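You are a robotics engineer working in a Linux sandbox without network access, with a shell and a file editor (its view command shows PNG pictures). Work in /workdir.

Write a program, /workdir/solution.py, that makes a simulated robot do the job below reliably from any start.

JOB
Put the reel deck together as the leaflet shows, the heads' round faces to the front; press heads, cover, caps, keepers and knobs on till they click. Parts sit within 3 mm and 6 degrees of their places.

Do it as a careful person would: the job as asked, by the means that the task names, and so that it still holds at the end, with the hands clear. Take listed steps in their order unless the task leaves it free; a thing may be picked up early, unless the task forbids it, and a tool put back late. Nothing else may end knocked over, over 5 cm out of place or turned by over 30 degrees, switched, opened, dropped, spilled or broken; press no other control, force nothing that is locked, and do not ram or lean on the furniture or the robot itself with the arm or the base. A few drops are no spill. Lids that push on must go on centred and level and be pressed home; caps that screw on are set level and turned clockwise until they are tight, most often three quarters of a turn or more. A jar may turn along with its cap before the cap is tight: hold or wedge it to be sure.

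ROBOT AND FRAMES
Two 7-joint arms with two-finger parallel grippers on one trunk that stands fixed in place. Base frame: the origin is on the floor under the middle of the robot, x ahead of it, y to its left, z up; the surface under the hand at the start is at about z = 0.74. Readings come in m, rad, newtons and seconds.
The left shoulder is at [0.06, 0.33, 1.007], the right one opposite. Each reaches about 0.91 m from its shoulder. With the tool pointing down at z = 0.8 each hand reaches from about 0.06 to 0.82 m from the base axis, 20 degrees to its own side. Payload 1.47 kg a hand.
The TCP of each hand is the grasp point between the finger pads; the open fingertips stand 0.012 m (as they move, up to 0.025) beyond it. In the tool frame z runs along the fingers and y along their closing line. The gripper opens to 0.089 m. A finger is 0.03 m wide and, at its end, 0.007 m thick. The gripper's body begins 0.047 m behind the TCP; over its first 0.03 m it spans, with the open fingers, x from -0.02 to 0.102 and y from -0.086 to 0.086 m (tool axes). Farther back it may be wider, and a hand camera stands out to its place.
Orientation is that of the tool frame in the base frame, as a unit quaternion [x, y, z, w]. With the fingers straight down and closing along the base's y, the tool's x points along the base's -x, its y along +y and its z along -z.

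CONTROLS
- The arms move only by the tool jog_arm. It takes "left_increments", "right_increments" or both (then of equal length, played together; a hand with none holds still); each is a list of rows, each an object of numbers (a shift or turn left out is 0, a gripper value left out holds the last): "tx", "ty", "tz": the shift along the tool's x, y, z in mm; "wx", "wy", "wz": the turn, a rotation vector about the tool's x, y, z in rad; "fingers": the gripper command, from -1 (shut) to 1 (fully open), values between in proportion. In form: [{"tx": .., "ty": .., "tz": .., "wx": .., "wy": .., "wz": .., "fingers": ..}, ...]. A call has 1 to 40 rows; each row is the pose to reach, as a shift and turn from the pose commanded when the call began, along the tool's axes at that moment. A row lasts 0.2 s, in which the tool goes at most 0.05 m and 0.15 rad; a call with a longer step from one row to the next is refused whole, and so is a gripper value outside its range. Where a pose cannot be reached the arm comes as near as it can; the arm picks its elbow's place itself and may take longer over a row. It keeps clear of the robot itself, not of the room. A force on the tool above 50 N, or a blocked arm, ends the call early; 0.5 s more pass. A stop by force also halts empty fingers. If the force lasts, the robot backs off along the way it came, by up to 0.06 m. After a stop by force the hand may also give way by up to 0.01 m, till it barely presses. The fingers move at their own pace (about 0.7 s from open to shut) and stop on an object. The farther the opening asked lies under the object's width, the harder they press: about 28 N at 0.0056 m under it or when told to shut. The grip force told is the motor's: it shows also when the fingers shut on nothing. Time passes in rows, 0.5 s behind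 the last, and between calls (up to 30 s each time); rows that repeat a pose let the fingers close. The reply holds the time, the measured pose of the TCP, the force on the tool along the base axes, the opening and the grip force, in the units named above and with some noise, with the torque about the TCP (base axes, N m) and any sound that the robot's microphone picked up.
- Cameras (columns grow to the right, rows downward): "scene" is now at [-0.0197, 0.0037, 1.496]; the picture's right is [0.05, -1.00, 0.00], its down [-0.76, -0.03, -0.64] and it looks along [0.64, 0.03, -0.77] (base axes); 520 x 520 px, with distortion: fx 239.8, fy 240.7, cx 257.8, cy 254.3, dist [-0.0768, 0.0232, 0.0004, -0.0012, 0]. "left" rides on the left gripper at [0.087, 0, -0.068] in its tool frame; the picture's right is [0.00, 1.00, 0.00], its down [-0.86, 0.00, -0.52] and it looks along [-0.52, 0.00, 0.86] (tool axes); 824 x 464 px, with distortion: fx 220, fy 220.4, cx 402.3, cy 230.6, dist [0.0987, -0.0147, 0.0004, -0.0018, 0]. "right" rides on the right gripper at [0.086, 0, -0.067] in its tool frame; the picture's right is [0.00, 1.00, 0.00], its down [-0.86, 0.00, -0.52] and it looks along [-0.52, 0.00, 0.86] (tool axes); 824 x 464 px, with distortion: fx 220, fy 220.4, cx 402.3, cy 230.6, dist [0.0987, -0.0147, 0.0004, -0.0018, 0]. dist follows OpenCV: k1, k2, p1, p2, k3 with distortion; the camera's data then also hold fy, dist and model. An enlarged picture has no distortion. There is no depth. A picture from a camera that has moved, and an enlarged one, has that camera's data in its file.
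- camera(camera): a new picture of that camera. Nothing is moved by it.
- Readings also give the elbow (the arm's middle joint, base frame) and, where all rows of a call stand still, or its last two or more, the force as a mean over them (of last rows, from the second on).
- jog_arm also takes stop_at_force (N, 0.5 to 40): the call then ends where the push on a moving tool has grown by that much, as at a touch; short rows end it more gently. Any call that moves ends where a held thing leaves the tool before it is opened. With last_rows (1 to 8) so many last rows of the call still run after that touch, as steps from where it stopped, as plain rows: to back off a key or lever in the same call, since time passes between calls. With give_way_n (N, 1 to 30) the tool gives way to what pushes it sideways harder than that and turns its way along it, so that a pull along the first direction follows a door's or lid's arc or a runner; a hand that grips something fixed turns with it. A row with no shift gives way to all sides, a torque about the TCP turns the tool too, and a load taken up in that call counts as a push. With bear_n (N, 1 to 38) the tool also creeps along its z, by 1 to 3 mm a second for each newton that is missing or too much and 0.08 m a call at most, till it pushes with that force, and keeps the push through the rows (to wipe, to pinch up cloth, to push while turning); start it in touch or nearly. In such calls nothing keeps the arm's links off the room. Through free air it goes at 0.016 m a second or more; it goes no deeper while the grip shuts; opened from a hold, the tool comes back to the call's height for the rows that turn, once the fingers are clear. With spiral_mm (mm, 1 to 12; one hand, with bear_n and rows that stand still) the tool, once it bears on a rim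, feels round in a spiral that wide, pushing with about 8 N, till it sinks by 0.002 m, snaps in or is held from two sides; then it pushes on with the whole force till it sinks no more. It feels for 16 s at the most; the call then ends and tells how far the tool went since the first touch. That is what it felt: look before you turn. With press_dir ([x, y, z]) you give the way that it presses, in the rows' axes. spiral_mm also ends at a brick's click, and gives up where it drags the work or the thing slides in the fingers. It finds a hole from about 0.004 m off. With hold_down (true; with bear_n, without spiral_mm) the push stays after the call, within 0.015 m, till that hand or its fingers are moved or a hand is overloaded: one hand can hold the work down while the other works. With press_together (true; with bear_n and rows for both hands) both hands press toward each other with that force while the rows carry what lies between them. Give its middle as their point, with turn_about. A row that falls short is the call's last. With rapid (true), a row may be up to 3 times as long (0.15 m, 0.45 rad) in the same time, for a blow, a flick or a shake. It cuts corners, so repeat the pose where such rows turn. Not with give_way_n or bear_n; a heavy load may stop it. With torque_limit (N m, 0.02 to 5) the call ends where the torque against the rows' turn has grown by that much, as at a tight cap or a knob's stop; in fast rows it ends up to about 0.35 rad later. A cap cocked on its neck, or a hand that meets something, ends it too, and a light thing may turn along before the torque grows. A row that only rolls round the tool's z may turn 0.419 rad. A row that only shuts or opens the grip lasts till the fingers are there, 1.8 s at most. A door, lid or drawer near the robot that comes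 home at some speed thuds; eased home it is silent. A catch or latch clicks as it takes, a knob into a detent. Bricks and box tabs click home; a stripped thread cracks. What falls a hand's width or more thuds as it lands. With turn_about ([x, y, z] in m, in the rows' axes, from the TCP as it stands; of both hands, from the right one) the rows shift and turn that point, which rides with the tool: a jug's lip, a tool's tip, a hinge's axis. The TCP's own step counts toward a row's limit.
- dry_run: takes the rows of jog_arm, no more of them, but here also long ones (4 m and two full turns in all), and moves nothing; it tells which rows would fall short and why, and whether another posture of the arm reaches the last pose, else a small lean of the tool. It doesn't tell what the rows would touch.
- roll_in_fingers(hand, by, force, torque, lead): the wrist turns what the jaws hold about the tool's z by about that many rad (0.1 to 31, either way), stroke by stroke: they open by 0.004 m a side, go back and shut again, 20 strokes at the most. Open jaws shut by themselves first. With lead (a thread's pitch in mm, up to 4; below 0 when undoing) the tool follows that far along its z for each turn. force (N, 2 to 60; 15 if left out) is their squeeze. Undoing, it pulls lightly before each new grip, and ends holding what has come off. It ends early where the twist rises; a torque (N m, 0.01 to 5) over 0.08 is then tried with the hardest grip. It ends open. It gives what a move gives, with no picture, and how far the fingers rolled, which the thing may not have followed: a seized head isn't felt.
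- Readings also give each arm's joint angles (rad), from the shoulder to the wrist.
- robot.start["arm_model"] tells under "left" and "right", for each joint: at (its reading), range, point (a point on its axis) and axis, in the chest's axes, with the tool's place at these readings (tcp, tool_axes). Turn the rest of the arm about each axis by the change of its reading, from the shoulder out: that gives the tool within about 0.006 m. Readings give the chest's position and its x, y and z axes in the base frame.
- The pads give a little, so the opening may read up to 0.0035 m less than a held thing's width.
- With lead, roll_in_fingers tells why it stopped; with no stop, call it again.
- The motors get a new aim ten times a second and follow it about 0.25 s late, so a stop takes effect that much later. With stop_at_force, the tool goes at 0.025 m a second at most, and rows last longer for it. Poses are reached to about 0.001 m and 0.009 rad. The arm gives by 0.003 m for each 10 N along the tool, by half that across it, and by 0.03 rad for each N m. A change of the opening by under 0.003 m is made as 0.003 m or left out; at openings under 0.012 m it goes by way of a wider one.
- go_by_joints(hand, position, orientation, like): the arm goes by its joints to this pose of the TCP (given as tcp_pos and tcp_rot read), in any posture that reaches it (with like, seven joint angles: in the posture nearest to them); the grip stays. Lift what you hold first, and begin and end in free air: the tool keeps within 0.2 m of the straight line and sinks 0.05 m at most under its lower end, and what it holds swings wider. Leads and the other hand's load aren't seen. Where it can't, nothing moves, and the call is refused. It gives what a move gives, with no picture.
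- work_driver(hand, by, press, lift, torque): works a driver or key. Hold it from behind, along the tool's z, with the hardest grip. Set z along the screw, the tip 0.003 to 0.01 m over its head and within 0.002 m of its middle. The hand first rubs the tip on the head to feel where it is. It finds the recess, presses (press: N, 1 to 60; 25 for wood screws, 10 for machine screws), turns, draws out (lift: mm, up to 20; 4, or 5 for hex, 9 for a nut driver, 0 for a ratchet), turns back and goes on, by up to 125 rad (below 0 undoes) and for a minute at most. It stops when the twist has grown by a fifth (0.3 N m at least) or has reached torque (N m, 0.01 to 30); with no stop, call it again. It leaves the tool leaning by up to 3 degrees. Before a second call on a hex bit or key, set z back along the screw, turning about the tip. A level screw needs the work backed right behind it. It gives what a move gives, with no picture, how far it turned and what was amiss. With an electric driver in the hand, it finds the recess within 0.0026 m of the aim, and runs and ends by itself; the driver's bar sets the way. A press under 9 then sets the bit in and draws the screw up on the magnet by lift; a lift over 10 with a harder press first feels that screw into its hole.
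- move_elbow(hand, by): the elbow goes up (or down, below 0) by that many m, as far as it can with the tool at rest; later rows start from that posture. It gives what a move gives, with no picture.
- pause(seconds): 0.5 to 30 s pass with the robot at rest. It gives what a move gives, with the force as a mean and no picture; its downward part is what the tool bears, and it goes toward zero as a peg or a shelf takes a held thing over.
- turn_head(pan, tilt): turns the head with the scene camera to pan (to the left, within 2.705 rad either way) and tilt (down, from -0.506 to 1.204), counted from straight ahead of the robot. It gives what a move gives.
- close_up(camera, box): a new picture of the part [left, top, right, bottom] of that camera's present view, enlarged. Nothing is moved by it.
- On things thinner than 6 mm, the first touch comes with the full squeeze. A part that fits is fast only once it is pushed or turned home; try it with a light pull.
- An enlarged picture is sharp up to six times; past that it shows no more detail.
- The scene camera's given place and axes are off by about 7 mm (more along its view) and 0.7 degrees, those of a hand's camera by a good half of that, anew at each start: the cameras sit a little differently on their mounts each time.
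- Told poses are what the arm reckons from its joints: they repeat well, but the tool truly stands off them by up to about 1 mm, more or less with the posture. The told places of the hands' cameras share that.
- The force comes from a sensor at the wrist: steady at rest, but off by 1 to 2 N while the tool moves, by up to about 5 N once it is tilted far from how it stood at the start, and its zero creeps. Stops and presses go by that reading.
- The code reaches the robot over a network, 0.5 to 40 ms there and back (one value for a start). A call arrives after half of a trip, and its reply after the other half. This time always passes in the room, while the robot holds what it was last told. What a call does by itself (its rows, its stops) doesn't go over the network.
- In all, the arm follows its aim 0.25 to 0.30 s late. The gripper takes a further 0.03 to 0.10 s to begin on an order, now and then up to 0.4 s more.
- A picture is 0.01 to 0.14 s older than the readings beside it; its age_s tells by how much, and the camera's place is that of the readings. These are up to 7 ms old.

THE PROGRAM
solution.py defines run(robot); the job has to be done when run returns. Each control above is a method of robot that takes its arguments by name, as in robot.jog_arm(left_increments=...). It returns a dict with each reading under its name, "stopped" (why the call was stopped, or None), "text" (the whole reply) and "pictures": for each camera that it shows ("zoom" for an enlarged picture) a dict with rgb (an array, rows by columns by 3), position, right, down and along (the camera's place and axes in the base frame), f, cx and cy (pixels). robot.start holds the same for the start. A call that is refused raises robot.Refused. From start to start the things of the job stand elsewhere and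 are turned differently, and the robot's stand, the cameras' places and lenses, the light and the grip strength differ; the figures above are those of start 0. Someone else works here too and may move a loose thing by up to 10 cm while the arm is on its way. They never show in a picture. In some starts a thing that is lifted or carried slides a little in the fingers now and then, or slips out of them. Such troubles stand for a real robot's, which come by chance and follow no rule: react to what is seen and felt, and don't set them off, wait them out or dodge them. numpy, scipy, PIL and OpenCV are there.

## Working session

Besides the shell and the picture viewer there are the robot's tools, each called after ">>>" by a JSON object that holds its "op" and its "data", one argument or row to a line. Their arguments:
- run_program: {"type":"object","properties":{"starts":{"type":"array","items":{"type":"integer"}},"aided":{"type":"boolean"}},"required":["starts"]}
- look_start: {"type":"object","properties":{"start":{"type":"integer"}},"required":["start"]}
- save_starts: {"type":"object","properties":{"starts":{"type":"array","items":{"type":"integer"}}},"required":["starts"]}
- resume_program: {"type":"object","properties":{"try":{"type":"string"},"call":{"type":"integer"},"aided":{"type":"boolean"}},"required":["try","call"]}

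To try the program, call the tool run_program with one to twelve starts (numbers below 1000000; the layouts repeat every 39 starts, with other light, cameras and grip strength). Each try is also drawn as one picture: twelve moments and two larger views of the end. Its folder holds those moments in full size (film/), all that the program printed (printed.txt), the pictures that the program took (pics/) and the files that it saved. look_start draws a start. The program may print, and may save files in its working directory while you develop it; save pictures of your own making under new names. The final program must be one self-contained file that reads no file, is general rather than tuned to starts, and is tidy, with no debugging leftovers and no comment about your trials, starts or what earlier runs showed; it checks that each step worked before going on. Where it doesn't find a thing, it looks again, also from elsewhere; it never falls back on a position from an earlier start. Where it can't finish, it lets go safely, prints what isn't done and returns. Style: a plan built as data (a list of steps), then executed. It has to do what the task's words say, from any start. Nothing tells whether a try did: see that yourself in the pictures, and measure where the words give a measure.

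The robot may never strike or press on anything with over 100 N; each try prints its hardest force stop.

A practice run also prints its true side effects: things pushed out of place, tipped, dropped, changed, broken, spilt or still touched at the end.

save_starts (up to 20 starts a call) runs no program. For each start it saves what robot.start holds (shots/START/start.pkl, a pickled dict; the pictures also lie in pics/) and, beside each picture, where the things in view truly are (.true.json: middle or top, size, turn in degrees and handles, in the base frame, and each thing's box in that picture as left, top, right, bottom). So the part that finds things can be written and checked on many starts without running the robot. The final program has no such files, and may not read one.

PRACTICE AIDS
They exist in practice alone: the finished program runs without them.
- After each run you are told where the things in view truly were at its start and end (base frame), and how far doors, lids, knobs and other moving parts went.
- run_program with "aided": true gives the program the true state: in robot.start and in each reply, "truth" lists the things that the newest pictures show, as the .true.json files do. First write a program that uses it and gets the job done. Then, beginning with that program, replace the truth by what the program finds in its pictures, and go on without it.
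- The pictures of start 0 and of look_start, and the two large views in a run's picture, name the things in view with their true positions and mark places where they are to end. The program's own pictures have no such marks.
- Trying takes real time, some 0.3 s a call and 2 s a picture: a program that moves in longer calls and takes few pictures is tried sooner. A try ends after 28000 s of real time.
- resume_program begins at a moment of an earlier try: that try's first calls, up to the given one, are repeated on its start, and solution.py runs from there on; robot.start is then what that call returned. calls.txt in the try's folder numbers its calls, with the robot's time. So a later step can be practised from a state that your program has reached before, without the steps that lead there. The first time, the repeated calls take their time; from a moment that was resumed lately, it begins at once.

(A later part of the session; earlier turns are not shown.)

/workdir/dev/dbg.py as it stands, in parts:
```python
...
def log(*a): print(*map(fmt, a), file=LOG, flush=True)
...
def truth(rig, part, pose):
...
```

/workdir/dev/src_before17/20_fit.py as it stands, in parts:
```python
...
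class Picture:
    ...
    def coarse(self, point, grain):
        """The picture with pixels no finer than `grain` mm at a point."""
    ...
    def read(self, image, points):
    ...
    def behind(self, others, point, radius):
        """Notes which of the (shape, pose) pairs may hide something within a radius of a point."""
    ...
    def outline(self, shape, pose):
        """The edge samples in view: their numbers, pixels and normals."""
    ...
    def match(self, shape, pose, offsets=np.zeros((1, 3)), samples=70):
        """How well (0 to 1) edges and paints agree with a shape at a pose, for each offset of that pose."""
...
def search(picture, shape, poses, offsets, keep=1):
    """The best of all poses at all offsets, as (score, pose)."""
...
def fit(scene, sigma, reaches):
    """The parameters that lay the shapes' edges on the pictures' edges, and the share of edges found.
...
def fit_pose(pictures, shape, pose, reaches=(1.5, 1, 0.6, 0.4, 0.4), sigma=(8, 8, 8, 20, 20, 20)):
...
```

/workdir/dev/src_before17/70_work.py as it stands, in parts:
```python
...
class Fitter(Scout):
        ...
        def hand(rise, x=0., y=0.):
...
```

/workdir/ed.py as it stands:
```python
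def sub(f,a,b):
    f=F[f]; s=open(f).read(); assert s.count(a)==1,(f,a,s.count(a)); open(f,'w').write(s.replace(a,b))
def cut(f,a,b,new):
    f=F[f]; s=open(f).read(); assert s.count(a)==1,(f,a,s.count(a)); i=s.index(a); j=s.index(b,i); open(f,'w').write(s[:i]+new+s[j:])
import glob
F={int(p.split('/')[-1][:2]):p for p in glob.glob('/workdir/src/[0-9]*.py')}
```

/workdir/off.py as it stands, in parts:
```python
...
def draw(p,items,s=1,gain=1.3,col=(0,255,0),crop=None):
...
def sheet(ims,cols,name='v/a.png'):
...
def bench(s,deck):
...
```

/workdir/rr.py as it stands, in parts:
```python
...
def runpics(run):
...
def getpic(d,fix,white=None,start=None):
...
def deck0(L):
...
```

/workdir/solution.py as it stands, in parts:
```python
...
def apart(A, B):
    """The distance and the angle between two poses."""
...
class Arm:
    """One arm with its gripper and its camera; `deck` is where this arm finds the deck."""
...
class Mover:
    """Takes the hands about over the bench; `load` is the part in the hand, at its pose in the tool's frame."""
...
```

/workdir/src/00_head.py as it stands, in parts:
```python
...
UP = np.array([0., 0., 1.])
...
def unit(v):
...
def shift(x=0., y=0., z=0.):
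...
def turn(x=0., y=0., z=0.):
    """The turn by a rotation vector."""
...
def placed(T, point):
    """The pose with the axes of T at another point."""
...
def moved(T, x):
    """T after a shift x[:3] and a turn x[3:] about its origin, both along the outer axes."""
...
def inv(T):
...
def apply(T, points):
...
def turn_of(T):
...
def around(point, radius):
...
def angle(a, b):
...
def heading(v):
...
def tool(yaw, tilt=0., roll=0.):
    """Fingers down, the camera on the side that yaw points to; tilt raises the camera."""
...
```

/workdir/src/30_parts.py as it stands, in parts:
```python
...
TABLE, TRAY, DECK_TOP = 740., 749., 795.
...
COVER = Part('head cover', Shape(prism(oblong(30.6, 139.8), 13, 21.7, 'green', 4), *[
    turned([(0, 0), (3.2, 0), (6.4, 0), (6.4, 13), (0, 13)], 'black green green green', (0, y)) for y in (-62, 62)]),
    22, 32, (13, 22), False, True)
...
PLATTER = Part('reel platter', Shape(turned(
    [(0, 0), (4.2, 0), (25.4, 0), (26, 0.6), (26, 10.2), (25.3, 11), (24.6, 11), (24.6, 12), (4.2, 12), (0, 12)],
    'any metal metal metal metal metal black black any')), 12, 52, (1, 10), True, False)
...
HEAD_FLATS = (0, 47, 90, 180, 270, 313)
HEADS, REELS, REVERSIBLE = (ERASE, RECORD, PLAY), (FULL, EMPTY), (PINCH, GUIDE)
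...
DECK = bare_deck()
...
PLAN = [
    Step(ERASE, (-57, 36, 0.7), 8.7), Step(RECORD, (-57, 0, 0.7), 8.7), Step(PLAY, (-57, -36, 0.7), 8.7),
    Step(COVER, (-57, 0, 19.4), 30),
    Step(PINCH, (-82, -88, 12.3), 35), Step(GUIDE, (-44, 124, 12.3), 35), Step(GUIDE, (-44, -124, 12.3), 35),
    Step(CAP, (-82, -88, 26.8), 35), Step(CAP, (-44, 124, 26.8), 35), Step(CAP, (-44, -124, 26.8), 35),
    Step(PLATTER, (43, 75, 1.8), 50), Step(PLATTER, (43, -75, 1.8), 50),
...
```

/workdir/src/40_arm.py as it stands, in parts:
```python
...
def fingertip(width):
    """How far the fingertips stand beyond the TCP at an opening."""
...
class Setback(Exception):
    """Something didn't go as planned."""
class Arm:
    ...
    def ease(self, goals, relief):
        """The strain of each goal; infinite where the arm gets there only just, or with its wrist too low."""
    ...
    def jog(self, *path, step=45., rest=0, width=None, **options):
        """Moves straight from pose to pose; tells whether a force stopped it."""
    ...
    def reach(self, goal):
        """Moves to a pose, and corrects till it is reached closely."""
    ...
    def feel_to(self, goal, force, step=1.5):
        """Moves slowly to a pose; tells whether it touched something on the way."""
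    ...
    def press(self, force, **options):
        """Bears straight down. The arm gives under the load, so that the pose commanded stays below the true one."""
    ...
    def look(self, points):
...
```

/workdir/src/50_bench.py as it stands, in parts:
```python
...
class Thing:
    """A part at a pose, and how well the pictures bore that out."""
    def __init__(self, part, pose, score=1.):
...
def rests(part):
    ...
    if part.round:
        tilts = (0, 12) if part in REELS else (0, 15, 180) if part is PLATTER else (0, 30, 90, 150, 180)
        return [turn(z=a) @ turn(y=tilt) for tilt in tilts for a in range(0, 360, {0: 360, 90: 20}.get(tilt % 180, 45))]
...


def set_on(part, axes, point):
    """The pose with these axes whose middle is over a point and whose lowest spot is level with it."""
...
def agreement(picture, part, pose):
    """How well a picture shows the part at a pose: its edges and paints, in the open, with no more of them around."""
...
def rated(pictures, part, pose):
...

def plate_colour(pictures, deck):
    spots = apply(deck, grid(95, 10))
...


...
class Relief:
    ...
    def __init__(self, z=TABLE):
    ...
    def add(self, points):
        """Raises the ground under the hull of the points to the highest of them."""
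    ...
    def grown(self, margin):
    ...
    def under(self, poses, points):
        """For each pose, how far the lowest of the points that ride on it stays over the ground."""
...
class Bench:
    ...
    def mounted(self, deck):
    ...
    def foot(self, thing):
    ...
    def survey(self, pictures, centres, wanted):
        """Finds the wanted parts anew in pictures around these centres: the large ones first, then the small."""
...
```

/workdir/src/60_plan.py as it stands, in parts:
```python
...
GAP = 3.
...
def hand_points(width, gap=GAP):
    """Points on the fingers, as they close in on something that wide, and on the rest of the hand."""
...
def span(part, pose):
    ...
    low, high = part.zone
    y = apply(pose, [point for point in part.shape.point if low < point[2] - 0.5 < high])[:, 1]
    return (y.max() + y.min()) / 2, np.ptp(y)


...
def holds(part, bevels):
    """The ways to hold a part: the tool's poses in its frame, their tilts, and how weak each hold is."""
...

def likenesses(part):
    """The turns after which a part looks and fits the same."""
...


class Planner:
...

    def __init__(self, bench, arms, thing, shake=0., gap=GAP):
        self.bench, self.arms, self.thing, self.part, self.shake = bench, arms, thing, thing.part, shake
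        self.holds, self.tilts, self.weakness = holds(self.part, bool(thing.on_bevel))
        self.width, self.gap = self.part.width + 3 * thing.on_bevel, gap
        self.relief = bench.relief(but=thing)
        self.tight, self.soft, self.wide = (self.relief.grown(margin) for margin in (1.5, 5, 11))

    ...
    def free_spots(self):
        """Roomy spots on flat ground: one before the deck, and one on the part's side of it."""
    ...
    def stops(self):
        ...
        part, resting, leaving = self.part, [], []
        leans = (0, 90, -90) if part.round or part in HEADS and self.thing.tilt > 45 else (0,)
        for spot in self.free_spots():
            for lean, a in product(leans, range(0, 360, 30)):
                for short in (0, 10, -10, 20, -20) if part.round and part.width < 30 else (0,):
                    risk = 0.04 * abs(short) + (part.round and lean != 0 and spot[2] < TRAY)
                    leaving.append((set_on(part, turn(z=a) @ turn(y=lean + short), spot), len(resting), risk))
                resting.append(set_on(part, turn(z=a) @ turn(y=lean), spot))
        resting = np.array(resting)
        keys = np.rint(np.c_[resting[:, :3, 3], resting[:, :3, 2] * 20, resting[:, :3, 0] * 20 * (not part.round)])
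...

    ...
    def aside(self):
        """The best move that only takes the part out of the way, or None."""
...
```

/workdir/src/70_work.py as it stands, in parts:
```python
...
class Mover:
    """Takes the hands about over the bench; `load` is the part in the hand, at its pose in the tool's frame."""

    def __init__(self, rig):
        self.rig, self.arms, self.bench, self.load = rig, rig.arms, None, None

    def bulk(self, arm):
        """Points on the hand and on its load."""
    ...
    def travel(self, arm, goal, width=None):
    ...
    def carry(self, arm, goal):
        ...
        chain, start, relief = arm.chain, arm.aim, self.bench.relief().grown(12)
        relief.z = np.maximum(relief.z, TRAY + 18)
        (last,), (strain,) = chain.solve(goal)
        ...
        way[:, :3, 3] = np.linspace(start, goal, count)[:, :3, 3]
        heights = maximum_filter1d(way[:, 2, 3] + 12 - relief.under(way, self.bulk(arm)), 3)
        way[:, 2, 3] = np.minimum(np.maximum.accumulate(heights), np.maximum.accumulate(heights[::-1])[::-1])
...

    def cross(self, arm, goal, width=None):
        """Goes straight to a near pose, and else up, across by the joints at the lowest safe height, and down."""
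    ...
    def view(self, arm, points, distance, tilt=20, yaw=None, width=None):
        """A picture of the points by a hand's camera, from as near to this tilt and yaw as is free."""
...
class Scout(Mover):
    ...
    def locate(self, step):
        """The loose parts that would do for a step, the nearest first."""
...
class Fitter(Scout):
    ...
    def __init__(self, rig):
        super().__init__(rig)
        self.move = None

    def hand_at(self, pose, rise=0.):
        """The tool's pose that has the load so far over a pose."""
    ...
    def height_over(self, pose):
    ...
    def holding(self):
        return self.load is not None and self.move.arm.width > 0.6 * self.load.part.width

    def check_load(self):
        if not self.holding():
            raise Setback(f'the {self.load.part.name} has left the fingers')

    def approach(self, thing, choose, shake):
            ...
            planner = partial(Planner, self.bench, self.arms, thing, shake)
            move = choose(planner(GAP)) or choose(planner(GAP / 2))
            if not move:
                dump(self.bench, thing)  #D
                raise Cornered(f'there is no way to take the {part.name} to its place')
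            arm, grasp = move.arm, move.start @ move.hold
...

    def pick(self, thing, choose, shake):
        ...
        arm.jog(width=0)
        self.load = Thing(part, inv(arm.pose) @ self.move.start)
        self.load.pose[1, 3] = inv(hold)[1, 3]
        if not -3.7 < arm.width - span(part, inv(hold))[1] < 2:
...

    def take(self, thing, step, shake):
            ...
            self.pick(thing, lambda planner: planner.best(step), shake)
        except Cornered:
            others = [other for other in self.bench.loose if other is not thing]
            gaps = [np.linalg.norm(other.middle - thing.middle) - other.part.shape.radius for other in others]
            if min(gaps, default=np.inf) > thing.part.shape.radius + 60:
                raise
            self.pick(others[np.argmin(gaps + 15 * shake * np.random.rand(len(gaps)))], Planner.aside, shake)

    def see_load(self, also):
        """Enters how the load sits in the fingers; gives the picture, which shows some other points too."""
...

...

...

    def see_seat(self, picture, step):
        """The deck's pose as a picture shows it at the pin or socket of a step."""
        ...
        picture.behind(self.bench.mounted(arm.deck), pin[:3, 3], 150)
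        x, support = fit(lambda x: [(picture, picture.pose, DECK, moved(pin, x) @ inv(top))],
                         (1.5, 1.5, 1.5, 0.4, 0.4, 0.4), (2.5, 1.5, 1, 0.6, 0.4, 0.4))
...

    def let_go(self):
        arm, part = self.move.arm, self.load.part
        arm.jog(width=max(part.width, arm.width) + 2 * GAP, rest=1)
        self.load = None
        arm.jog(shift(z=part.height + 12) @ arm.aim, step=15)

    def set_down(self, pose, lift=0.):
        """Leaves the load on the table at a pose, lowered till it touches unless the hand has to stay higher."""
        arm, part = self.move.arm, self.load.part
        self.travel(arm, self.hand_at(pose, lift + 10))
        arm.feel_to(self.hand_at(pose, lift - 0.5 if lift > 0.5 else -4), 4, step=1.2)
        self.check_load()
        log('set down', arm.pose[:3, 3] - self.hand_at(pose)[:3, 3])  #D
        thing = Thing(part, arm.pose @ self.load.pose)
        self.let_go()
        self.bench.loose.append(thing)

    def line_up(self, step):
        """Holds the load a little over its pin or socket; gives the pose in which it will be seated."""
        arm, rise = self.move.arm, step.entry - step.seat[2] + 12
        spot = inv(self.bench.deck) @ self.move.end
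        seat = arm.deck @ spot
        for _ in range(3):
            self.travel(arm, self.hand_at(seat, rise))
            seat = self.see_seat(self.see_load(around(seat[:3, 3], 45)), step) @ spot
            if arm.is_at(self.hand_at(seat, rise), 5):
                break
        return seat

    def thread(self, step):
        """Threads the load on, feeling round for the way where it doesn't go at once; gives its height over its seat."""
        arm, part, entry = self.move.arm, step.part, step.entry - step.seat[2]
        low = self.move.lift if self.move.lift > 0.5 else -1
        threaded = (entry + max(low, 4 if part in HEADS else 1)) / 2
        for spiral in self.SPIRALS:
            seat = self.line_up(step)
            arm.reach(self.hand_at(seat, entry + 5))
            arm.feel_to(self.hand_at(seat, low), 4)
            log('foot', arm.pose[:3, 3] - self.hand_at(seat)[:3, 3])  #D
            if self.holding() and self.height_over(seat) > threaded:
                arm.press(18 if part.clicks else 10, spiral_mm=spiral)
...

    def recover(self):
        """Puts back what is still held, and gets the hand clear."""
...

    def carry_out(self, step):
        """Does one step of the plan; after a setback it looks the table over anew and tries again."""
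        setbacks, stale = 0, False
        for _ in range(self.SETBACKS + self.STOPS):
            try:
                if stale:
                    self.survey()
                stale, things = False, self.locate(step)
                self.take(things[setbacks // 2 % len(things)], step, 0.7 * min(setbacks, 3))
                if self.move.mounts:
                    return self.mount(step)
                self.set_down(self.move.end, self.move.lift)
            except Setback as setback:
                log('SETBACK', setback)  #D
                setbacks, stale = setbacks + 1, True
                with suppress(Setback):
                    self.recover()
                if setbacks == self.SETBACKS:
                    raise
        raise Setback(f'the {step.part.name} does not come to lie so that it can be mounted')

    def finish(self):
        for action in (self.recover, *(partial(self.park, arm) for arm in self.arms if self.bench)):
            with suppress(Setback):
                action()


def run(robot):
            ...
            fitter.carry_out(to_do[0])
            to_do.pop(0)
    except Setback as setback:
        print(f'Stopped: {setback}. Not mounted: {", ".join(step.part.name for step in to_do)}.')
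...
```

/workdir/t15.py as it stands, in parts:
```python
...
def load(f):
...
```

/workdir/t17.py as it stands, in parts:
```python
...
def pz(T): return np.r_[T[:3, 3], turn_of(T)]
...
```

```bash
cd /workdir
cat > t22.py <<'EOF'
exec(open('rr.py').read())
def in_fingers(picture, part, pose):
    across, middle = picture.hand[:3, 1], apply(pose, UP * part.height / 2)
    down = unit(across[2] * across - UP)
    ways, reaches = np.array([down, np.cross(across, down), across]), (2, 1.5, 1, 0.6, 0.4, 0.4)
    def slid(x):
        return shift(*middle + x[:3] @ ways) @ turn(*x[3] * across) @ shift(*-middle) @ pose
    def oddness(x):
        return np.abs(x) @ (0.002, 0.02, 0, 0.004)
    rough = picture.coarse(middle, 0.7)
    tries = np.array(list(product(range(-24, 25, 6), range(-3, 21), range(-7, 8), [0])), float)[:, [1, 2, 3, 0]].reshape(9, -1, 4)
    scores = np.array([rough.match(part.shape, slid(some[0] * (0, 0, 0, 1)), some[:, :3] @ ways) - oddness(some) for some in tries])
    finds = [(fit_pose([picture], part.shape, pose, reaches, (2, 2, 0.15, 0.8, 0.8, 2))[0], -0.08, np.zeros(4))]
    for k in np.argsort(-scores.max(1))[:3]:
        guess = tries[k, scores[k].argmax()]
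        x, _ = fit(lambda x: [(picture, picture.pose, part.shape, slid(guess + x))], (2, 0.6, 0.7, 2), reaches)
        finds.append((slid(guess + x), oddness(guess + x), guess + x))
    g=[agreement(picture, part, T) - c for T, c, x in finds]
    return finds[np.argmax(g)][0], g, [f[2] for f in finds]
if __name__=='__main__':
  ims=[]
  for run in sys.argv[1:]:
    st=int(run.split('start')[1]); P,fix,L=runpics(run); D={}
    dl=[np.array(eval(l[5:])) for l in L if l.startswith('deck [')]
    if len(dl)<2: D={'left':deck0(L),'right':deck0(L)}
    else: D={s:shift(*x[:3])@turn(*x[3:]) for s,x in zip(('left','right'),dl)}
    cal=[getpic(d,fix,start=st) for d in P if d['step']==0 and d['cam']!='scene']
    W={'left':plate_colour(cal[:5],D['left']),'right':plate_colour(cal[5:10],D['right'])}
    done=set()
    for d in P:
        if not d['next'].startswith('load') or d['step'] in done: continue
        done.add(d['step']); step=PLAN[d['step']-1]; q=getpic(d,fix,W[d['cam']],st)
        T=D[d['cam']]@shift(*step.seat[:2],step.entry+12); t=time.time()
        T2,g,xs=in_fingers(q,step.part,T)
        print(run,step.part.name[:6],'%.1fs'%(time.time()-t),*['%.2f%s'%(a,x.round(1).tolist()) for a,x in zip(g,xs)],'SLID'*int(np.argmax(g)>0),'| old', 'SLID' in d['next'])
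        if np.argmax(g)>0: ims.append(draw(q,[(step.part.shape,T2)],.8))
  if ims: sheet(ims[:6],2)
EOF
python t22.py 017_start2 017_start4 017_start9 | sed 's/, /,/g' | cut -c1-170
```

```text
<string>:1: SyntaxWarning: list indices must be integers or slices, not tuple; perhaps you missed a comma?
Traceback (most recent call last):
  File "/workdir/t22.py", line 23, in <module>
    st=int(run.split('start')[1]); P,fix,L=runpics(run); D={}
                                           ~~~~~~~^^^^^
  File "<string>", line 11, in runpics
  File "<string>", line 1, in <module>
TypeError: list indices must be integers or slices, not tuple
```

```bash
cd /workdir; grep -n '^cal\|^scene\|^deck' runs/017_start4/log.txt | cut -c1-200; sed -i "s/(\\\\\[.\*\\\\\])',l) or re.match(r'(scene) (\\\\\[.\*\\\\\])'/(\\\\[.*?\\\\])',l) or re.match(r'(scene) (\\\\[.*?\\\\])'/" rr.py; grep -n 'cal (' rr.py; python t22.py 017_start2 017_start4 017_start9 | sed 's/, /,/g' | cut -c1-170
```

```text
29:cal left [2.11, 0.95, -4.1, 0.07, -0.1, -0.31, -1.37, -0.47, -0.0, 0.0, 0.0, -0.9] [0.55, 0.5, 0.6, 0.56, 0.53] 0.31
30:deck [615.69, 107.48, 795.0, 0.0, 0.0, -5.52]
47:cal right [-0.63, -0.36, 7.37, -0.14, 0.03, 0.07, 0.92, -0.37, 0.0, 0.0, 0.0, -0.11] [0.64, 0.56, 0.6, 0.58, 0.6] 0.18
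48:deck [616.6, 107.91, 795.0, 0.0, 0.0, -5.63]
49:scene [-4.64, -1.11, 7.5, 0.23, -0.18, 0.0] 0.13
740:cal right [0.01, -0.01, -0.0, 0.0, 0.0, 0.0, -0.03, -0.12, 0.0, 0.0, 0.0, 0.01] [0.58, 0.55, 0.61, 0.72, 0.59] 0.21
741:deck [616.58, 107.79, 795.0, 0.0, 0.0, -5.62]
10:        m=re.match(r'cal (\w+) (\[.*?\])',l) or re.match(r'(scene) (\[.*?\])',l)
017_start2 erase  0.1s 0.69[0.0,0.0,0.0,0.0] 0.61[0.3,-1.0,0.1,0.9] 0.49[1.0,0.1,0.2,5.7] 0.44[-1.0,-0.1,-0.0,13.5]  | old False
017_start2 record 0.1s 0.20[0.0,0.0,0.0,0.0] 0.42[13.3,0.1,-0.1,-0.2] 0.43[12.9,0.1,-0.1,-5.2] 0.31[10.1,-0.0,-0.0,-12.0] SLID | old True
017_start4 erase  0.1s 0.68[0.0,0.0,0.0,0.0] 0.59[-0.0,0.0,-0.3,-0.3] 0.50[2.0,0.0,-0.4,5.7] 0.44[3.9,0.1,-0.3,11.5]  | old False
017_start4 record 0.1s 0.63[0.0,0.0,0.0,0.0] 0.54[0.3,0.0,-0.1,0.0] 0.35[5.1,-2.8,-0.5,5.7] 0.34[4.0,0.1,-0.3,11.4]  | old False
017_start4 play h 0.1s 0.80[0.0,0.0,0.0,0.0] 0.70[-0.2,0.0,-0.4,0.1] 0.56[1.8,0.1,-0.5,5.9] 0.45[2.1,0.1,-0.6,11.9]  | old False
017_start4 head c 0.2s 0.66[0.0,0.0,0.0,0.0] 0.70[8.0,-1.2,-0.1,-0.7] 0.55[6.2,-0.0,0.1,-5.9] 0.67[3.3,-0.1,-0.4,5.2] SLID | old True
017_start4 pinch  0.1s 0.75[0.0,0.0,0.0,0.0] 0.64[-1.8,-0.2,0.7,0.5] 0.61[-1.8,-0.1,0.6,5.3] 0.55[-0.3,-2.1,0.5,-5.3]  | old False
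017_start4 guide  0.1s 0.66[0.0,0.0,0.0,0.0] 0.57[0.9,0.2,-0.2,-0.4] 0.53[1.6,0.0,-0.2,6.1] 0.53[1.1,0.0,-0.1,-5.2]  | old False
017_start4 guide  0.1s 0.59[0.0,0.0,0.0,0.0] 0.51[0.6,0.2,-0.2,-0.5] 0.47[1.2,0.0,-0.2,5.7] 0.47[0.4,0.0,-0.0,-5.5]  | old False
017_start4 roller 0.1s 0.61[0.0,0.0,0.0,0.0] 0.52[0.5,0.0,0.0,0.2] 0.45[1.5,0.1,-0.0,5.8] 0.48[0.5,0.0,0.1,-5.9]  | old False
017_start4 roller 0.1s 0.62[0.0,0.0,0.0,0.0] 0.53[-0.7,0.0,-0.0,0.2] 0.53[-0.6,0.0,0.1,-5.9] 0.49[-0.7,0.0,0.1,-11.9]  | old False
017_start4 roller 0.1s 0.45[0.0,0.0,0.0,0.0] 0.45[-2.2,-0.0,0.3,0.3] 0.41[-0.9,0.0,0.0,6.2] 0.36[-1.8,-0.1,0.1,12.0]  | old False
017_start4 reel p 0.1s 0.69[0.0,0.0,0.0,0.0] 0.61[1.0,-0.4,-0.1,0.1] 0.59[-0.1,-0.0,-0.1,4.3] 0.56[1.0,-0.4,-0.0,-4.8]  | old False
017_start4 reel p 0.1s 0.58[0.0,0.0,0.0,0.0] 0.59[2.7,0.1,-0.6,-0.8] 0.50[1.3,-0.0,-0.4,-5.3] 0.50[6.4,0.1,-0.4,5.8] SLID | old False
017_start4 full r 0.2s 0.53[0.0,0.0,0.0,0.0] 0.66[3.0,0.3,-0.2,0.1] 0.56[3.3,0.2,-0.2,-3.6] 0.49[4.8,-0.1,-0.2,5.2] SLID | old True
017_start4 empty  0.1s 0.77[0.0,0.0,0.0,0.0] 0.69[0.8,0.0,0.5,-0.1] 0.59[0.8,0.2,0.2,-4.5] 0.55[0.5,0.7,0.1,3.9]  | old False
017_start4 reel k 0.1s 0.79[0.0,0.0,0.0,0.0] 0.68[-0.4,-1.1,-0.2,-0.1] 0.68[-1.4,0.0,-0.1,-6.3] 0.63[-1.5,-0.0,-0.1,-11.6]  | old False
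017_start4 reel k 0.1s 0.48[0.0,0.0,0.0,0.0] 0.55[-2.2,-0.1,0.2,-5.9] 0.54[-2.4,0.0,0.2,-11.8] 0.56[-1.4,-1.2,0.3,0.4] SLID | old False
017_start4 black  0.1s 0.71[0.0,0.0,0.0,0.0] 0.62[-0.9,0.0,-0.4,0.1] 0.58[-0.9,-0.0,-0.4,6.2] 0.54[-1.0,0.3,-0.4,-4.9]  | old False
017_start4 black  0.1s 0.70[0.0,0.0,0.0,0.0] 0.60[-0.8,0.3,0.7,0.3] 0.57[-0.2,-0.1,0.5,5.8] 0.56[-0.6,0.0,0.5,-5.2]  | old False
017_start9 erase  0.1s 0.70[0.0,0.0,0.0,0.0] 0.62[-0.2,-1.0,-0.5,0.4] 0.40[0.4,-1.1,-0.0,6.2] 0.40[0.9,0.0,0.0,11.7]  | old False
017_start9 record 0.1s 0.55[0.0,0.0,0.0,0.0] 0.48[-0.6,-1.1,-0.3,0.8] 0.45[-0.5,0.1,-0.2,5.7] 0.39[-3.5,-1.1,-0.0,-5.5]  | old False
017_start9 play h 0.1s 0.61[0.0,0.0,0.0,0.0] 0.54[-0.2,-0.1,0.4,0.2] 0.38[2.2,-2.0,-0.1,5.8] 0.32[-0.1,-2.0,0.2,-6.0]  | old False
017_start9 head c 0.1s 0.73[0.0,0.0,0.0,0.0] 0.66[-0.8,0.1,0.4,0.0] 0.57[1.5,-0.0,0.2,-5.4] 0.53[3.8,-0.1,0.2,6.4]  | old False
017_start9 pinch  0.1s 0.70[0.0,0.0,0.0,0.0] 0.61[-0.4,-0.2,0.2,0.0] 0.58[-0.4,0.0,0.1,4.9] 0.53[-1.2,0.0,0.2,-5.0]  | old False
017_start9 guide  0.1s 0.69[0.0,0.0,0.0,0.0] 0.59[-0.8,-0.2,0.3,-0.3] 0.58[-0.7,-0.1,0.3,5.7] 0.52[-0.3,-0.0,0.3,11.4]  | old False
017_start9 guide  0.1s 0.60[0.0,0.0,0.0,0.0] 0.52[0.4,0.1,0.2,0.2] 0.48[0.7,0.0,0.2,5.8] 0.43[1.2,0.1,0.1,11.8]  | old False
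017_start9 roller 0.1s 0.65[0.0,0.0,0.0,0.0] 0.56[-0.6,0.0,-0.3,0.5] 0.53[-0.6,0.1,-0.3,5.9] 0.51[-0.3,0.0,-0.1,12.0]  | old False
017_start9 roller 0.1s 0.58[0.0,0.0,0.0,0.0] 0.32[14.6,-0.1,-0.0,0.2] 0.30[15.7,-0.0,-0.0,6.1] 0.49[-0.6,0.0,-0.2,-5.8]  | old False
017_start9 roller 0.1s 0.53[0.0,0.0,0.0,0.0] 0.45[-1.1,0.0,-0.2,0.3] 0.43[-0.5,-0.0,-0.1,-5.9] 0.41[-1.1,0.0,-0.1,5.9]  | old False
017_start9 reel p 0.1s 0.70[0.0,0.0,0.0,0.0] 0.61[0.5,-0.6,0.2,-0.1] 0.57[0.5,-0.0,0.1,4.6] 0.49[3.0,-3.0,0.2,-5.1]  | old False
017_start9 reel p 0.1s 0.61[0.0,0.0,0.0,0.0] 0.60[2.4,0.5,-0.1,-1.2] 0.58[3.1,0.1,-0.2,-4.0] 0.52[1.3,2.2,-0.3,4.6]  | old False
017_start9 full r 0.1s 0.68[0.0,0.0,0.0,0.0] 0.63[1.1,0.0,-0.2,-0.0] 0.53[1.2,0.2,-0.1,-4.0] 0.53[1.3,0.8,0.1,4.0]  | old False
017_start9 empty  0.1s 0.75[0.0,0.0,0.0,0.0] 0.67[0.4,-0.5,0.5,0.1] 0.57[-0.3,-0.1,0.5,4.3] 0.56[-0.3,0.0,0.6,-5.8]  | old False
017_start9 reel k 0.1s 0.58[0.0,0.0,0.0,0.0] 0.49[-0.3,-0.2,-0.1,-0.2] 0.47[-0.6,0.2,-0.1,-5.4] 0.45[-0.6,0.0,-0.1,-11.7]  | old False
017_start9 reel k 0.1s 0.74[0.0,0.0,0.0,0.0] 0.66[0.8,0.1,-0.2,-0.0] 0.58[0.8,-0.0,-0.1,-5.7] 0.51[0.5,-0.0,-0.1,-11.9]  | old False
017_start9 black  0.1s 0.69[0.0,0.0,0.0,0.0] 0.54[-1.6,-0.2,0.2,5.9] 0.57[-0.7,-1.1,0.3,0.6] 0.54[-1.0,-0.8,0.3,-4.9]  | old False
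017_start9 black  0.1s 0.68[0.0,0.0,0.0,0.0] 0.60[-0.4,0.1,0.1,-0.4] 0.55[-0.5,0.1,0.0,5.8] 0.53[-0.1,-0.0,-0.0,11.6]  | old False
```

```bash
cd /workdir; python - <<'EOF'
import glob,re
for f in sorted(glob.glob('runs/01[3-7]*/log.txt')):
    L=open(f).read().split('\n'); name=''
    for i,l in enumerate(L):
        if l.startswith('====='): name=' '.join(l.split()[1:3])
        if 'left the tool' in l and l.startswith('   #'):
            j=max(k for k in range(i) if L[k].startswith('at grasp')); g=L[j+1].split()
            m=re.match(r'   #\d+ ([\d.]+) (\w+) \w .*?(\[.*?\])',l); m0=re.match(r'   #\d+ ([\d.]+) (\w+) \w .*?(\[.*?\])',L[j+1])
            nx=[x for x in L[i:] if x.startswith('study')][:1]
            print(f[5:-8],name,m[2],'dt %.1f'%(float(m[1])-float(m0[1])),m0[3],'->',m[3],re.search(r'row \d+',l)[0] if 'row' in l else '', 'thud' in l, '|',nx[0][:48] if nx else '')
EOF
```

```text
013_start2 guide roller jog dt 2.6 [554.2, 316.8, 781.0] -> [554.2, 316.2, 900.0] row 4 False | study 0.92 3.56 [558.8, 300.34, 757.45] [-1.89, 
015_start23 erase head jog dt 3.4 [593.7, -481.7, 783.7] -> [593.6, -481.8, 941.3] row 5 True | study 0.58 90.37 [587.25, -497.06, 758.98] [1.72
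015_start9 black knob go_ dt 155.7 [484.8, 299.7, 782.6] -> [489.4, 284.9, 890.8]  True | 
016_start1  go_ dt 5.9 [580.3, 368.8, 776.2] -> [551.7, 97.2, 882.6]  False | 
017_start2 erase head jog dt 2.3 [636.3, -454.6, 782.6] -> [624.1, -416.3, 816.3] row 4 False | study 0.80 89.55 [634.04, -449.74, 756.8] [1.65,
017_start2 record head jog dt 64.5 [616.0, -282.8, 786.3] -> [650.9, -65.3, 859.9] row 1 False | 
017_start9 record head jog dt 3.1 [609.3, -275.3, 784.6] -> [555.8, -198.5, 832.8] row 9 False | study 0.74 88.89 [563.6, -226.39, 756.74] [0.95,
017_start9 empty reel jog dt 2.2 [650.9, -365.5, 787.7] -> [649.6, -328.7, 818.3] row 4 False | study 0.73 0.47 [654.12, -361.87, 759.7] [1.64, 
```

```bash
cd /workdir; cp -r src dev/src_before18; cat > /tmp/e1.py <<'EOF'
exec(open('/workdir/ed.py').read())
# ---- bench
sub(50, '''def plate_colour(pictures, deck):''', '''def in_fingers(picture, part, pose):
    """The pose of a held part that was last known at a pose; since then it may have slid down and tipped."""
    across, middle = picture.hand[:3, 1], apply(pose, UP * part.height / 2)
    down = unit(across[2] * across - UP)
    ways, reaches = np.array([down, np.cross(across, down), across]), (2, 1.5, 1, 0.6, 0.4, 0.4)

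    def slid(x):
        return shift(*middle + x[:3] @ ways) @ turn(*x[3] * across) @ shift(*-middle) @ pose

    def oddness(x):
        return np.abs(x) @ (0.002, 0.02, 0, 0.004)

    rough, guesses = picture.coarse(middle, 0.7), []
    for tipped in range(-24, 25, 6):
        slides = np.array(list(product(range(-3, 21), range(-7, 8), [0.], [tipped])))
        scores = rough.match(part.shape, slid(slides[0] * (0, 0, 0, 1)), slides[:, :3] @ ways) - oddness(slides)
        guesses.append((scores.max(), slides[scores.argmax()]))
    finds = [(fit_pose([picture], part.shape, pose, reaches, (2, 2, 0.15, 0.8, 0.8, 2))[0], 0.08)]
    for _, guess in sorted(guesses, key=lambda guess: -guess[0])[:3]:
        change, _ = fit(lambda x: [(picture, picture.pose, part.shape, slid(guess + x))], (2, 0.6, 0.7, 2), reaches)
        finds.append((slid(guess + change), -oddness(guess + change)))
    gains = [agreement(picture, part, T) + bonus for T, bonus in finds]  #D
    log('load', *['%.2f%s%d' % (g, (apply(T, UP * part.height / 2) - middle).round(1).tolist(), turn_of(T @ inv(pose)) @ across) for g, (T, _) in zip(gains, finds)], 'SLID' * int(np.argmax(gains) > 0))  #D
    return max(finds, key=lambda find: agreement(picture, part, find[0]) + find[1])[0]


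def plate_colour(pictures, deck):''')
sub(50, "tilts = (0, 12) if part in REELS else (0, 15, 180) if part is PLATTER else (0, 30, 90, 150, 180)",
        "tilts = (0, 10, 22) if part in REELS else (0, 15, 30, 180) if part is PLATTER else (0, 30, 90, 150, 180)")
# ---- planner
sub(60, '''    y = apply(pose, [point for point in part.shape.point if low < point[2] - 0.5 < high])[:, 1]
''', '''    endwise = abs(pose[1, 2]) > 0.7
    y = apply(pose, [point for point in part.shape.point if endwise or low < point[2] - 0.5 < high])[:, 1]
''')
sub(60, '''def likenesses(part):''', '''@cache
def end_holds(part):
    """The ways to hold a small part that lies by its two ends, in the same form."""
    ways = product([0] if part.round else range(0, 360, 15), (90, -90), (0, 8, -8), (2, 4, 6))
    found = [(shift(z=part.height / 2) @ turn(z=spin) @ turn(x=side) @ shift(x, 0, depth - fingertip(part.height)),
              0, 2 / depth + 0.03 * abs(x)) for spin, side, x, depth in ways]
    return tuple(map(np.array, zip(*found)))


def likenesses(part):''')
sub(60, '''    def __init__(self, bench, arms, thing, shake=0., gap=GAP):
        self.bench, self.arms, self.thing, self.part, self.shake = bench, arms, thing, thing.part, shake
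        self.holds, self.tilts, self.weakness = holds(self.part, bool(thing.on_bevel))
        self.width, self.gap = self.part.width + 3 * thing.on_bevel, gap
''', '''    def __init__(self, bench, arms, thing, shake=0., gap=GAP, endwise=False):
        part = thing.part
        self.bench, self.arms, self.thing, self.part, self.shake, self.gap = bench, arms, thing, part, shake, gap
        self.holds, self.tilts, self.weakness = end_holds(part) if endwise else holds(part, bool(thing.on_bevel))
        self.width = part.height if endwise else part.width + 3 * thing.on_bevel
''')
sub(60, '''        leans = (0, 90, -90) if part.round or part in HEADS and self.thing.tilt > 45 else (0,)
        for spot in self.free_spots():
            for lean, a in product(leans, range(0, 360, 30)):
                for short in (0, 10, -10, 20, -20) if part.round and part.width < 30 else (0,):
                    risk = 0.04 * abs(short) + (part.round and lean != 0 and spot[2] < TRAY)
                    leaving.append((set_on(part, turn(z=a) @ turn(y=lean + short), spot), len(resting), risk))
                resting.append(set_on(part, turn(z=a) @ turn(y=lean), spot))
''', '''        ways, fallen = [np.eye(4)], part in HEADS and self.thing.tilt > 45
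        if part.round or fallen:
            ways += [turn(y=90), turn(y=-90)]
        if fallen and abs(self.thing.pose[2, 1]) > 0.42:
            flat = min(HEAD_FLATS, key=lambda a: angle(turn(z=-a)[:3, 0], self.thing.pose[2, :3]))
            ways.append(turn(y=-90) @ turn(z=flat))
        for spot, way, a in product(self.free_spots(), ways, range(0, 360, 30)):
            for short in (0, 10, -10, 20, -20) if part.round and part.width < 30 else (0,):
                risk = 0.04 * abs(short) + (part.round and way[2, 2] < 0.5 and spot[2] < TRAY)
                leaving.append((set_on(part, turn(z=a) @ turn(y=short) @ way, spot), len(resting), risk))
            resting.append(set_on(part, turn(z=a) @ way, spot))
''')
# ---- work
sub(70, '''    """Takes the hands about over the bench; `load` is the part in the hand, at its pose in the tool's frame."""
''', '''    """Takes the hands about over the bench; `load` is the part in the hand, at its pose in the tool's frame."""
    HOVER = 19
''')
sub(70, "heights = maximum_filter1d(way[:, 2, 3] + 12 - relief.under(way, self.bulk(arm)), 3)", "heights = maximum_filter1d(way[:, 2, 3] + self.HOVER - relief.under(way, self.bulk(arm)), 3)")
sub(70, "relief.z = np.maximum(relief.z, TRAY + 18)", "relief.z = np.maximum(relief.z, TRAY + 13)")
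sub(70, '''        return self.load is not None and self.move.arm.width > 0.6 * self.load.part.width

    def check_load(self):
        if not self.holding():
            raise Setback(f'the {self.load.part.name} has left the fingers')
''', '''        return self.load is not None and self.move.arm.width > 5

    def check_load(self):
        if abs(self.move.arm.width - self.grip) > 3:
            raise Setback(f'the {self.load.part.name} is no longer held as it was')
''')
sub(70, "        self.move = None\n", "        self.move, self.grip = None, 0.\n")
sub(70, '''            move = choose(planner(GAP)) or choose(planner(GAP / 2))
''', '''            move = choose(planner(GAP)) or choose(planner(GAP / 2))
            if not move and part.shape.radius < 25:
                move = planner(GAP / 2, endwise=True).aside()
''')
sub(70, '''        self.load = Thing(part, inv(arm.pose) @ self.move.start)
''', '''        self.load, self.grip = Thing(part, inv(arm.pose) @ self.move.start), arm.width
''')
sub(70, '''        except Cornered:
            others =''', '''        except Cornered:
            if thing.part is COVER and 35 < thing.tilt < 110:
                self.tip_back(thing)
                raise
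            others =''')
cut(70, '''    def see_load(self, also):''', '''    def see_seat(''', '''    def tip_back(self, thing):
        """Sweeps the shut fingers over a cover that lies on its side, so that it falls back onto its legs."""
        way, relief = -unit(thing.pose[:3, 2] * (1, 1, 0)), self.bench.relief(but=thing)
        point = self.bench.foot(thing) - 27 * way + UP * (thing.part.height + 2 + fingertip(0))
        starts = np.array([placed(tool(heading(way) + side), point) for side in (90, -90)])
        cost = np.array([arm.ease(starts, relief.grown(11)) for arm in self.arms])
        cost[:, relief.grown(3).under(starts, np.concatenate(hand_points(0, 0))) < 1] = np.inf
        if np.isfinite(cost.min()):
            which, side = np.unravel_index(cost.argmin(), cost.shape)
            arm = self.arms[which]
            self.travel(arm, shift(z=30) @ starts[side], 0)
            if not arm.feel_to(starts[side], 4, step=3):
                arm.feel_to(shift(*40 * way) @ starts[side], 6, step=2.5)
            arm.jog(shift(z=30) @ arm.aim, step=10)

    def see_load(self, also):
        """Enters how the load sits in the fingers; gives the picture, which shows some other points too."""
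        arm, part = self.move.arm, self.load.part
        skin = apply(arm.pose @ self.load.pose, part.shape.skin)
        picture = arm.look(np.r_[also, skin, skin - self.HOVER * UP, around(skin.mean(0), 28)])
        self.check_load()
        pose = in_fingers(picture, part, picture.hand @ self.load.pose)
        log('held', pz(self.load.pose), truth(self.rig, part, pose))  #D
        self.load.pose = inv(picture.hand) @ pose
        picture.own.append((part.shape, pose))
        return picture

''')
sub(70, '''        x, support = fit(lambda x: [(picture, picture.pose, DECK, moved(pin, x) @ inv(top))],''', '''        log('edges', len(picture.outline(DECK, arm.deck)[0]))  #D
        if len(picture.outline(DECK, arm.deck)[0]) < 40:
            return arm.deck
        x, support = fit(lambda x: [(picture, picture.pose, DECK, moved(pin, x) @ inv(top))],''')
cut(70, '''    def let_go(self):''', '''    def recover(self):''', '''    def let_go(self):
        """Opens the fingers, wide where there is room, and draws them off."""
        arm, part, width = self.move.arm, self.load.part, int(self.grip + 1)
        roomy = self.bench.relief().grown(5).under([arm.pose], hand_points(width, 3 * GAP)[0])[0] > -2
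        arm.jog(width=width + (6 if roomy else 2) * GAP, rest=1)
        self.load = None
        arm.jog(shift(z=part.height + 12) @ arm.aim, step=10)

    def set_down(self, pose, lift=0.):
        """Leaves the load on the table at a pose, lowered till it touches unless the hand has to stay higher."""
        arm, part = self.move.arm, self.load.part
        self.travel(arm, self.hand_at(pose, lift + self.HOVER))
        arm.feel_to(self.hand_at(pose, lift - 0.5 if lift > 0.5 else -4), 4, step=1.3)
        log('set down', arm.pose[:3, 3] - self.hand_at(pose)[:3, 3])  #D
        thing = Thing(part, arm.pose @ self.load.pose)
        self.let_go()
        self.bench.loose.append(thing)

    def seat(self, deck):
        """The pose in which the present move ends, on a deck at this pose."""
        return deck @ inv(self.bench.deck) @ self.move.end

    def line_up(self, step):
        """Holds the load a little over its pin or socket; gives the pose in which it will be seated."""
        arm, rise = self.move.arm, step.entry - step.seat[2] + self.HOVER
        seat = self.seat(arm.deck)
        for _ in range(3):
            self.travel(arm, self.hand_at(seat, rise))
            picture = self.see_load(around(seat[:3, 3], max(45, step.part.shape.radius + 15)))
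            seat = self.seat(self.see_seat(picture, step))
            if np.linalg.norm((arm.pose - self.hand_at(seat))[:2, 3]) < 4 and self.height_over(seat) > rise - 15:
                break
        arm.reach(self.hand_at(seat, min(rise, self.height_over(seat))))
        return seat

    def thread(self, step):
        """Threads the load on, feeling round for the way where it doesn't go at once; gives its height."""
        arm, part, entry, clicks = self.move.arm, step.part, step.entry - step.seat[2], self.rig.clicks
        low = self.move.lift if self.move.lift > 0.5 else -1
        threaded = (entry + max(low, 4 if part in HEADS else 1)) / 2

        def is_on():
            return self.rig.clicks > clicks or self.height_over(seat) < (threaded if self.holding() else entry - 3)

        for spiral in self.SPIRALS:
            seat = self.line_up(step)
            if not arm.feel_to(self.hand_at(seat, entry + 4), 4, step=3):
                arm.feel_to(self.hand_at(seat, low), 4)
            log('foot', arm.pose[:3, 3] - self.hand_at(seat)[:3, 3])  #D
            if self.holding() and not is_on():
                arm.press(18 if part.clicks else 10, spiral_mm=spiral)
                log('spiralled', arm.pose[:3, 3] - self.hand_at(seat)[:3, 3])  #D
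            if is_on():
                return self.height_over(seat)
            self.check_load()
            arm.jog(shift(z=max(entry + self.HOVER - self.height_over(seat), 10)) @ arm.pose, step=10)
        arm.deck = None
        raise Setback(f'the {part.name} does not go on')

    def push(self, step, risen):
        """Presses on a part with the lowest spot of the fingertips; gives its height over its seat."""
        arm, part = self.move.arm, step.part
        width, slope = 0 if part.clicks else 12, arm.aim[2, 0]
        tip = apply(placed(arm.aim, 0), [-15 * np.sign(slope) * (abs(slope) > 0.08), 0, fingertip(width)])
        home = placed(arm.aim, apply(arm.deck, step.seat) + UP * part.height - tip)
        arm.jog(shift(z=8) @ arm.aim, width=width)
        arm.reach(shift(z=np.clip(risen, 0, step.entry - step.seat[2]) + 5) @ home)
        if arm.feel_to(shift(z=-4) @ home, 4):
            arm.press(35 if part.clicks else 10)
        risen = (arm.pose - home)[2, 3]
        arm.jog(shift(z=15) @ arm.pose)
        log('proud', risen, self.rig.clicks)  #D
        return risen

    def drive_home(self, step, risen):
        """Pushes on a part that sits on its pin or socket, till it clicks or is felt to be home."""
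        clicks = self.rig.clicks
        for _ in range(3):
            risen = self.push(step, risen)
            if self.rig.clicks > clicks or abs(risen) < (0.6 if step.part.clicks else 1.8):
                return
        if abs(risen) > 1.8:
            raise Setback(f'the {step.part.name} does not go home')

    def mount(self, step):
        """Puts the load on its seat, and makes sure by the click or by touch that it is home."""
        arm, part, clicks = self.move.arm, step.part, self.rig.clicks
        risen = self.thread(step)
        if part.clicks and self.rig.clicks == clicks and self.holding():
            arm.press(20, give_way_n=4)
            log('pressed', self.height_over(self.seat(arm.deck)), self.rig.clicks - clicks)  #D
        self.let_go()
        if not (self.rig.clicks > clicks if part.clicks else abs(risen) < 1.8):
            self.drive_home(step, risen)

    def left_on_pin(self, step):
        """Whether a part sits on its pin or socket although its mounting went wrong; if so, it is driven home."""
        arm, part, entry = self.move.arm, step.part, step.entry - step.seat[2]
        if not self.move.mounts or arm.deck is None:
            return False
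        seat = self.seat(arm.deck)
        picture = self.view(arm, around(seat[:3, 3] + UP * entry, part.shape.radius + 35), 150 + part.shape.radius)
        picture.behind(self.bench.mounted(arm.deck), seat[:3, 3], 60)
        _, pose = search(picture.coarse(seat[:3, 3], 0.7), part.shape, [seat], np.arange(entry)[:, None] * UP)[0]
        found = rated([picture], part, fit_pose([picture], part.shape, pose, sigma=(0.7, 0.7, 1, 2, 2, 2))[0])
        log('on pin', found.score, (found.pose - seat)[:3, 3])  #D
        if found.score < 0.5:
            return False
        self.travel(arm, shift(z=entry + part.height + 15) @ seat @ self.move.hold)
        self.drive_home(step, (found.pose - seat)[2, 3])
        return True

''')
cut(70, '''    def carry_out(self, step):''', '''    def finish(self):''', '''    def carry_out(self, step):
        """Does one step of the plan; after a setback it looks the table over anew and tries again."""
        setbacks, stale, self.move = 0, False, None
        for _ in range(self.SETBACKS + self.STOPS):
            try:
                if stale:
                    if self.move and self.left_on_pin(step):
                        return
                    self.move = None
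                    self.survey()
                stale, things = False, self.locate(step)
                self.take(things[setbacks // 2 % len(things)], step, 0.7 * min(setbacks, 3))
                if self.move.mounts:
                    return self.mount(step)
                self.set_down(self.move.end, self.move.lift)
            except Setback as setback:
                log('SETBACK', setback)  #D
                setbacks, stale = setbacks + 1, True
                with suppress(Setback):
                    self.recover()
                if setbacks == self.SETBACKS:
                    raise
        raise Setback(f'the {step.part.name} does not come to lie so that it can be mounted')

''')
sub(70, '''            to_do.pop(0)
''', '''            fitter.bench.done.append(to_do.pop(0))
''')
EOF
python /tmp/e1.py && ./build.sh && python t21.py | tail -4 | cut -c1-200; cat build.sh
```

```text
1867 solution.py
first [0 0 0 0 0 0 0 0 0 0 0 0 0 0 0 0 0 0 0 0 0 0 0 0 0 0 0 0 0 0 0 0 0 0 0 0 1 1 1 1 1 1 1 1 1 1 1 1 0 0 0 0 0 0 0 0 0 0 0 0 0 0 0 0 0 0 0 0 0 0 0 0 0 0 0 0 0 0 0 0 0 0 0 0
 1 1 1 1 1 1 1 1 1 1 1 1]
last [1 1 1 1 1 1 1 1 1 1 1 1 0 0 0 0 0 0 0 0 0 0 0 0 1 1 1 1 0 0 0 0 0 0 1 1 1 1 1 1 0 0 0 0 0 0 1 1 1 1 1 1 1 1 1 1 1 1 1 1 0 0 0 0 0 0 0 0 0 0 0 0 1 1 1 1 1 0 0 0 0 0 0 1
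 1 1 1 1 1 0 0 0 0 1 1 0]
#!/bin/bash
cd /workdir
if [ "$1" = final ]; then cat src/[0-9]*.py | grep -v '#D$' > solution.py; else cat src/[0-9]*.py dev/dbg.py > solution.py; fi
python -m py_compile solution.py && wc -l solution.py
```

```bash
cd /workdir; cat > /tmp/e2.py <<'EOF'
exec(open('/workdir/ed.py').read())
cut(70, '''        seat = self.seat(arm.deck)
        picture = self.view(arm, around(seat[:3, 3] + UP''', '''    def recover(self):''', '''        seat = self.seat(arm.deck)
        picture = self.view(arm, around(seat[:3, 3] + UP * entry, part.shape.radius + 35), 150 + part.shape.radius)
        picture.behind(self.bench.mounted(arm.deck), seat[:3, 3], 60)
        _, pose = search(picture.coarse(seat[:3, 3], 0.7), part.shape, [seat], np.arange(entry)[:, None] * UP)[0]
        found = rated([picture], part, fit_pose([picture], part.shape, pose, sigma=(0.7, 0.7, 1, 2, 2, 2))[0])
        log('on pin', found.score, (found.pose - seat)[:3, 3])  #D
        if found.score > 0.5:
            self.travel(arm, shift(z=entry + part.height + 15) @ seat @ self.move.hold)
            self.drive_home(step, (found.pose - seat)[2, 3])
        return found.score > 0.5

''')
sub(70, '''                    if self.move and self.left_on_pin(step):
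                        return
''', '''                    with suppress(Setback):
                        if self.move and self.left_on_pin(step):
                            return
''')
EOF
python /tmp/e2.py
cat > dev/drop.py <<'EOF'

# test harness: lets the load go in mid-carry now and then, to practise the recovery
import random
_carry = Mover.carry
_jog = Arm.jog
DROPPED = {}
def carry(self, arm, goal):
    name = self.load.part.name + str(len(self.bench.done))
    first = apart(arm.aim, goal)[0] > 80 and DROPPED.get(name, 0) < 1
    if first:
        DROPPED[name] = 1
        arm.drop = random.random() < (0.85 if self.load.part is COVER else 0.5)
    try: return _carry(self, arm, goal)
    finally: arm.drop = False
def jog(self, *path, **kw):
    if getattr(self, 'drop', False):
        self.drop = False
        k = min(len(path) - 1, random.choice([1, 2, 2, 3, 3, 4, 4, 5, 6, 7, 8, 10]))
        w = self.width
        _jog(self, *path[:k], **kw)
        log('DROP', k, self.pose[:3, 3])
        with suppress(Setback):
            _jog(self, path[k], width=w + 8, **kw)
        _jog(self, width=0)
        raise Setback('dropped for practice')
    return _jog(self, *path, **kw)
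Mover.carry, Arm.jog = carry, jog
EOF
cat > build.sh <<'EOF'
#!/bin/bash
cd /workdir
if [ "$1" = final ]; then cat src/[0-9]*.py | grep -v '#D$' > solution.py; else cat src/[0-9]*.py dev/dbg.py ${1:+dev/$1.py} > solution.py; fi
python -c "import ast;ast.parse(open('solution.py').read())" && wc -l solution.py
EOF
./build.sh; python -m pyflakes solution.py 2>/dev/null | head
```

```text
1867 solution.py
```

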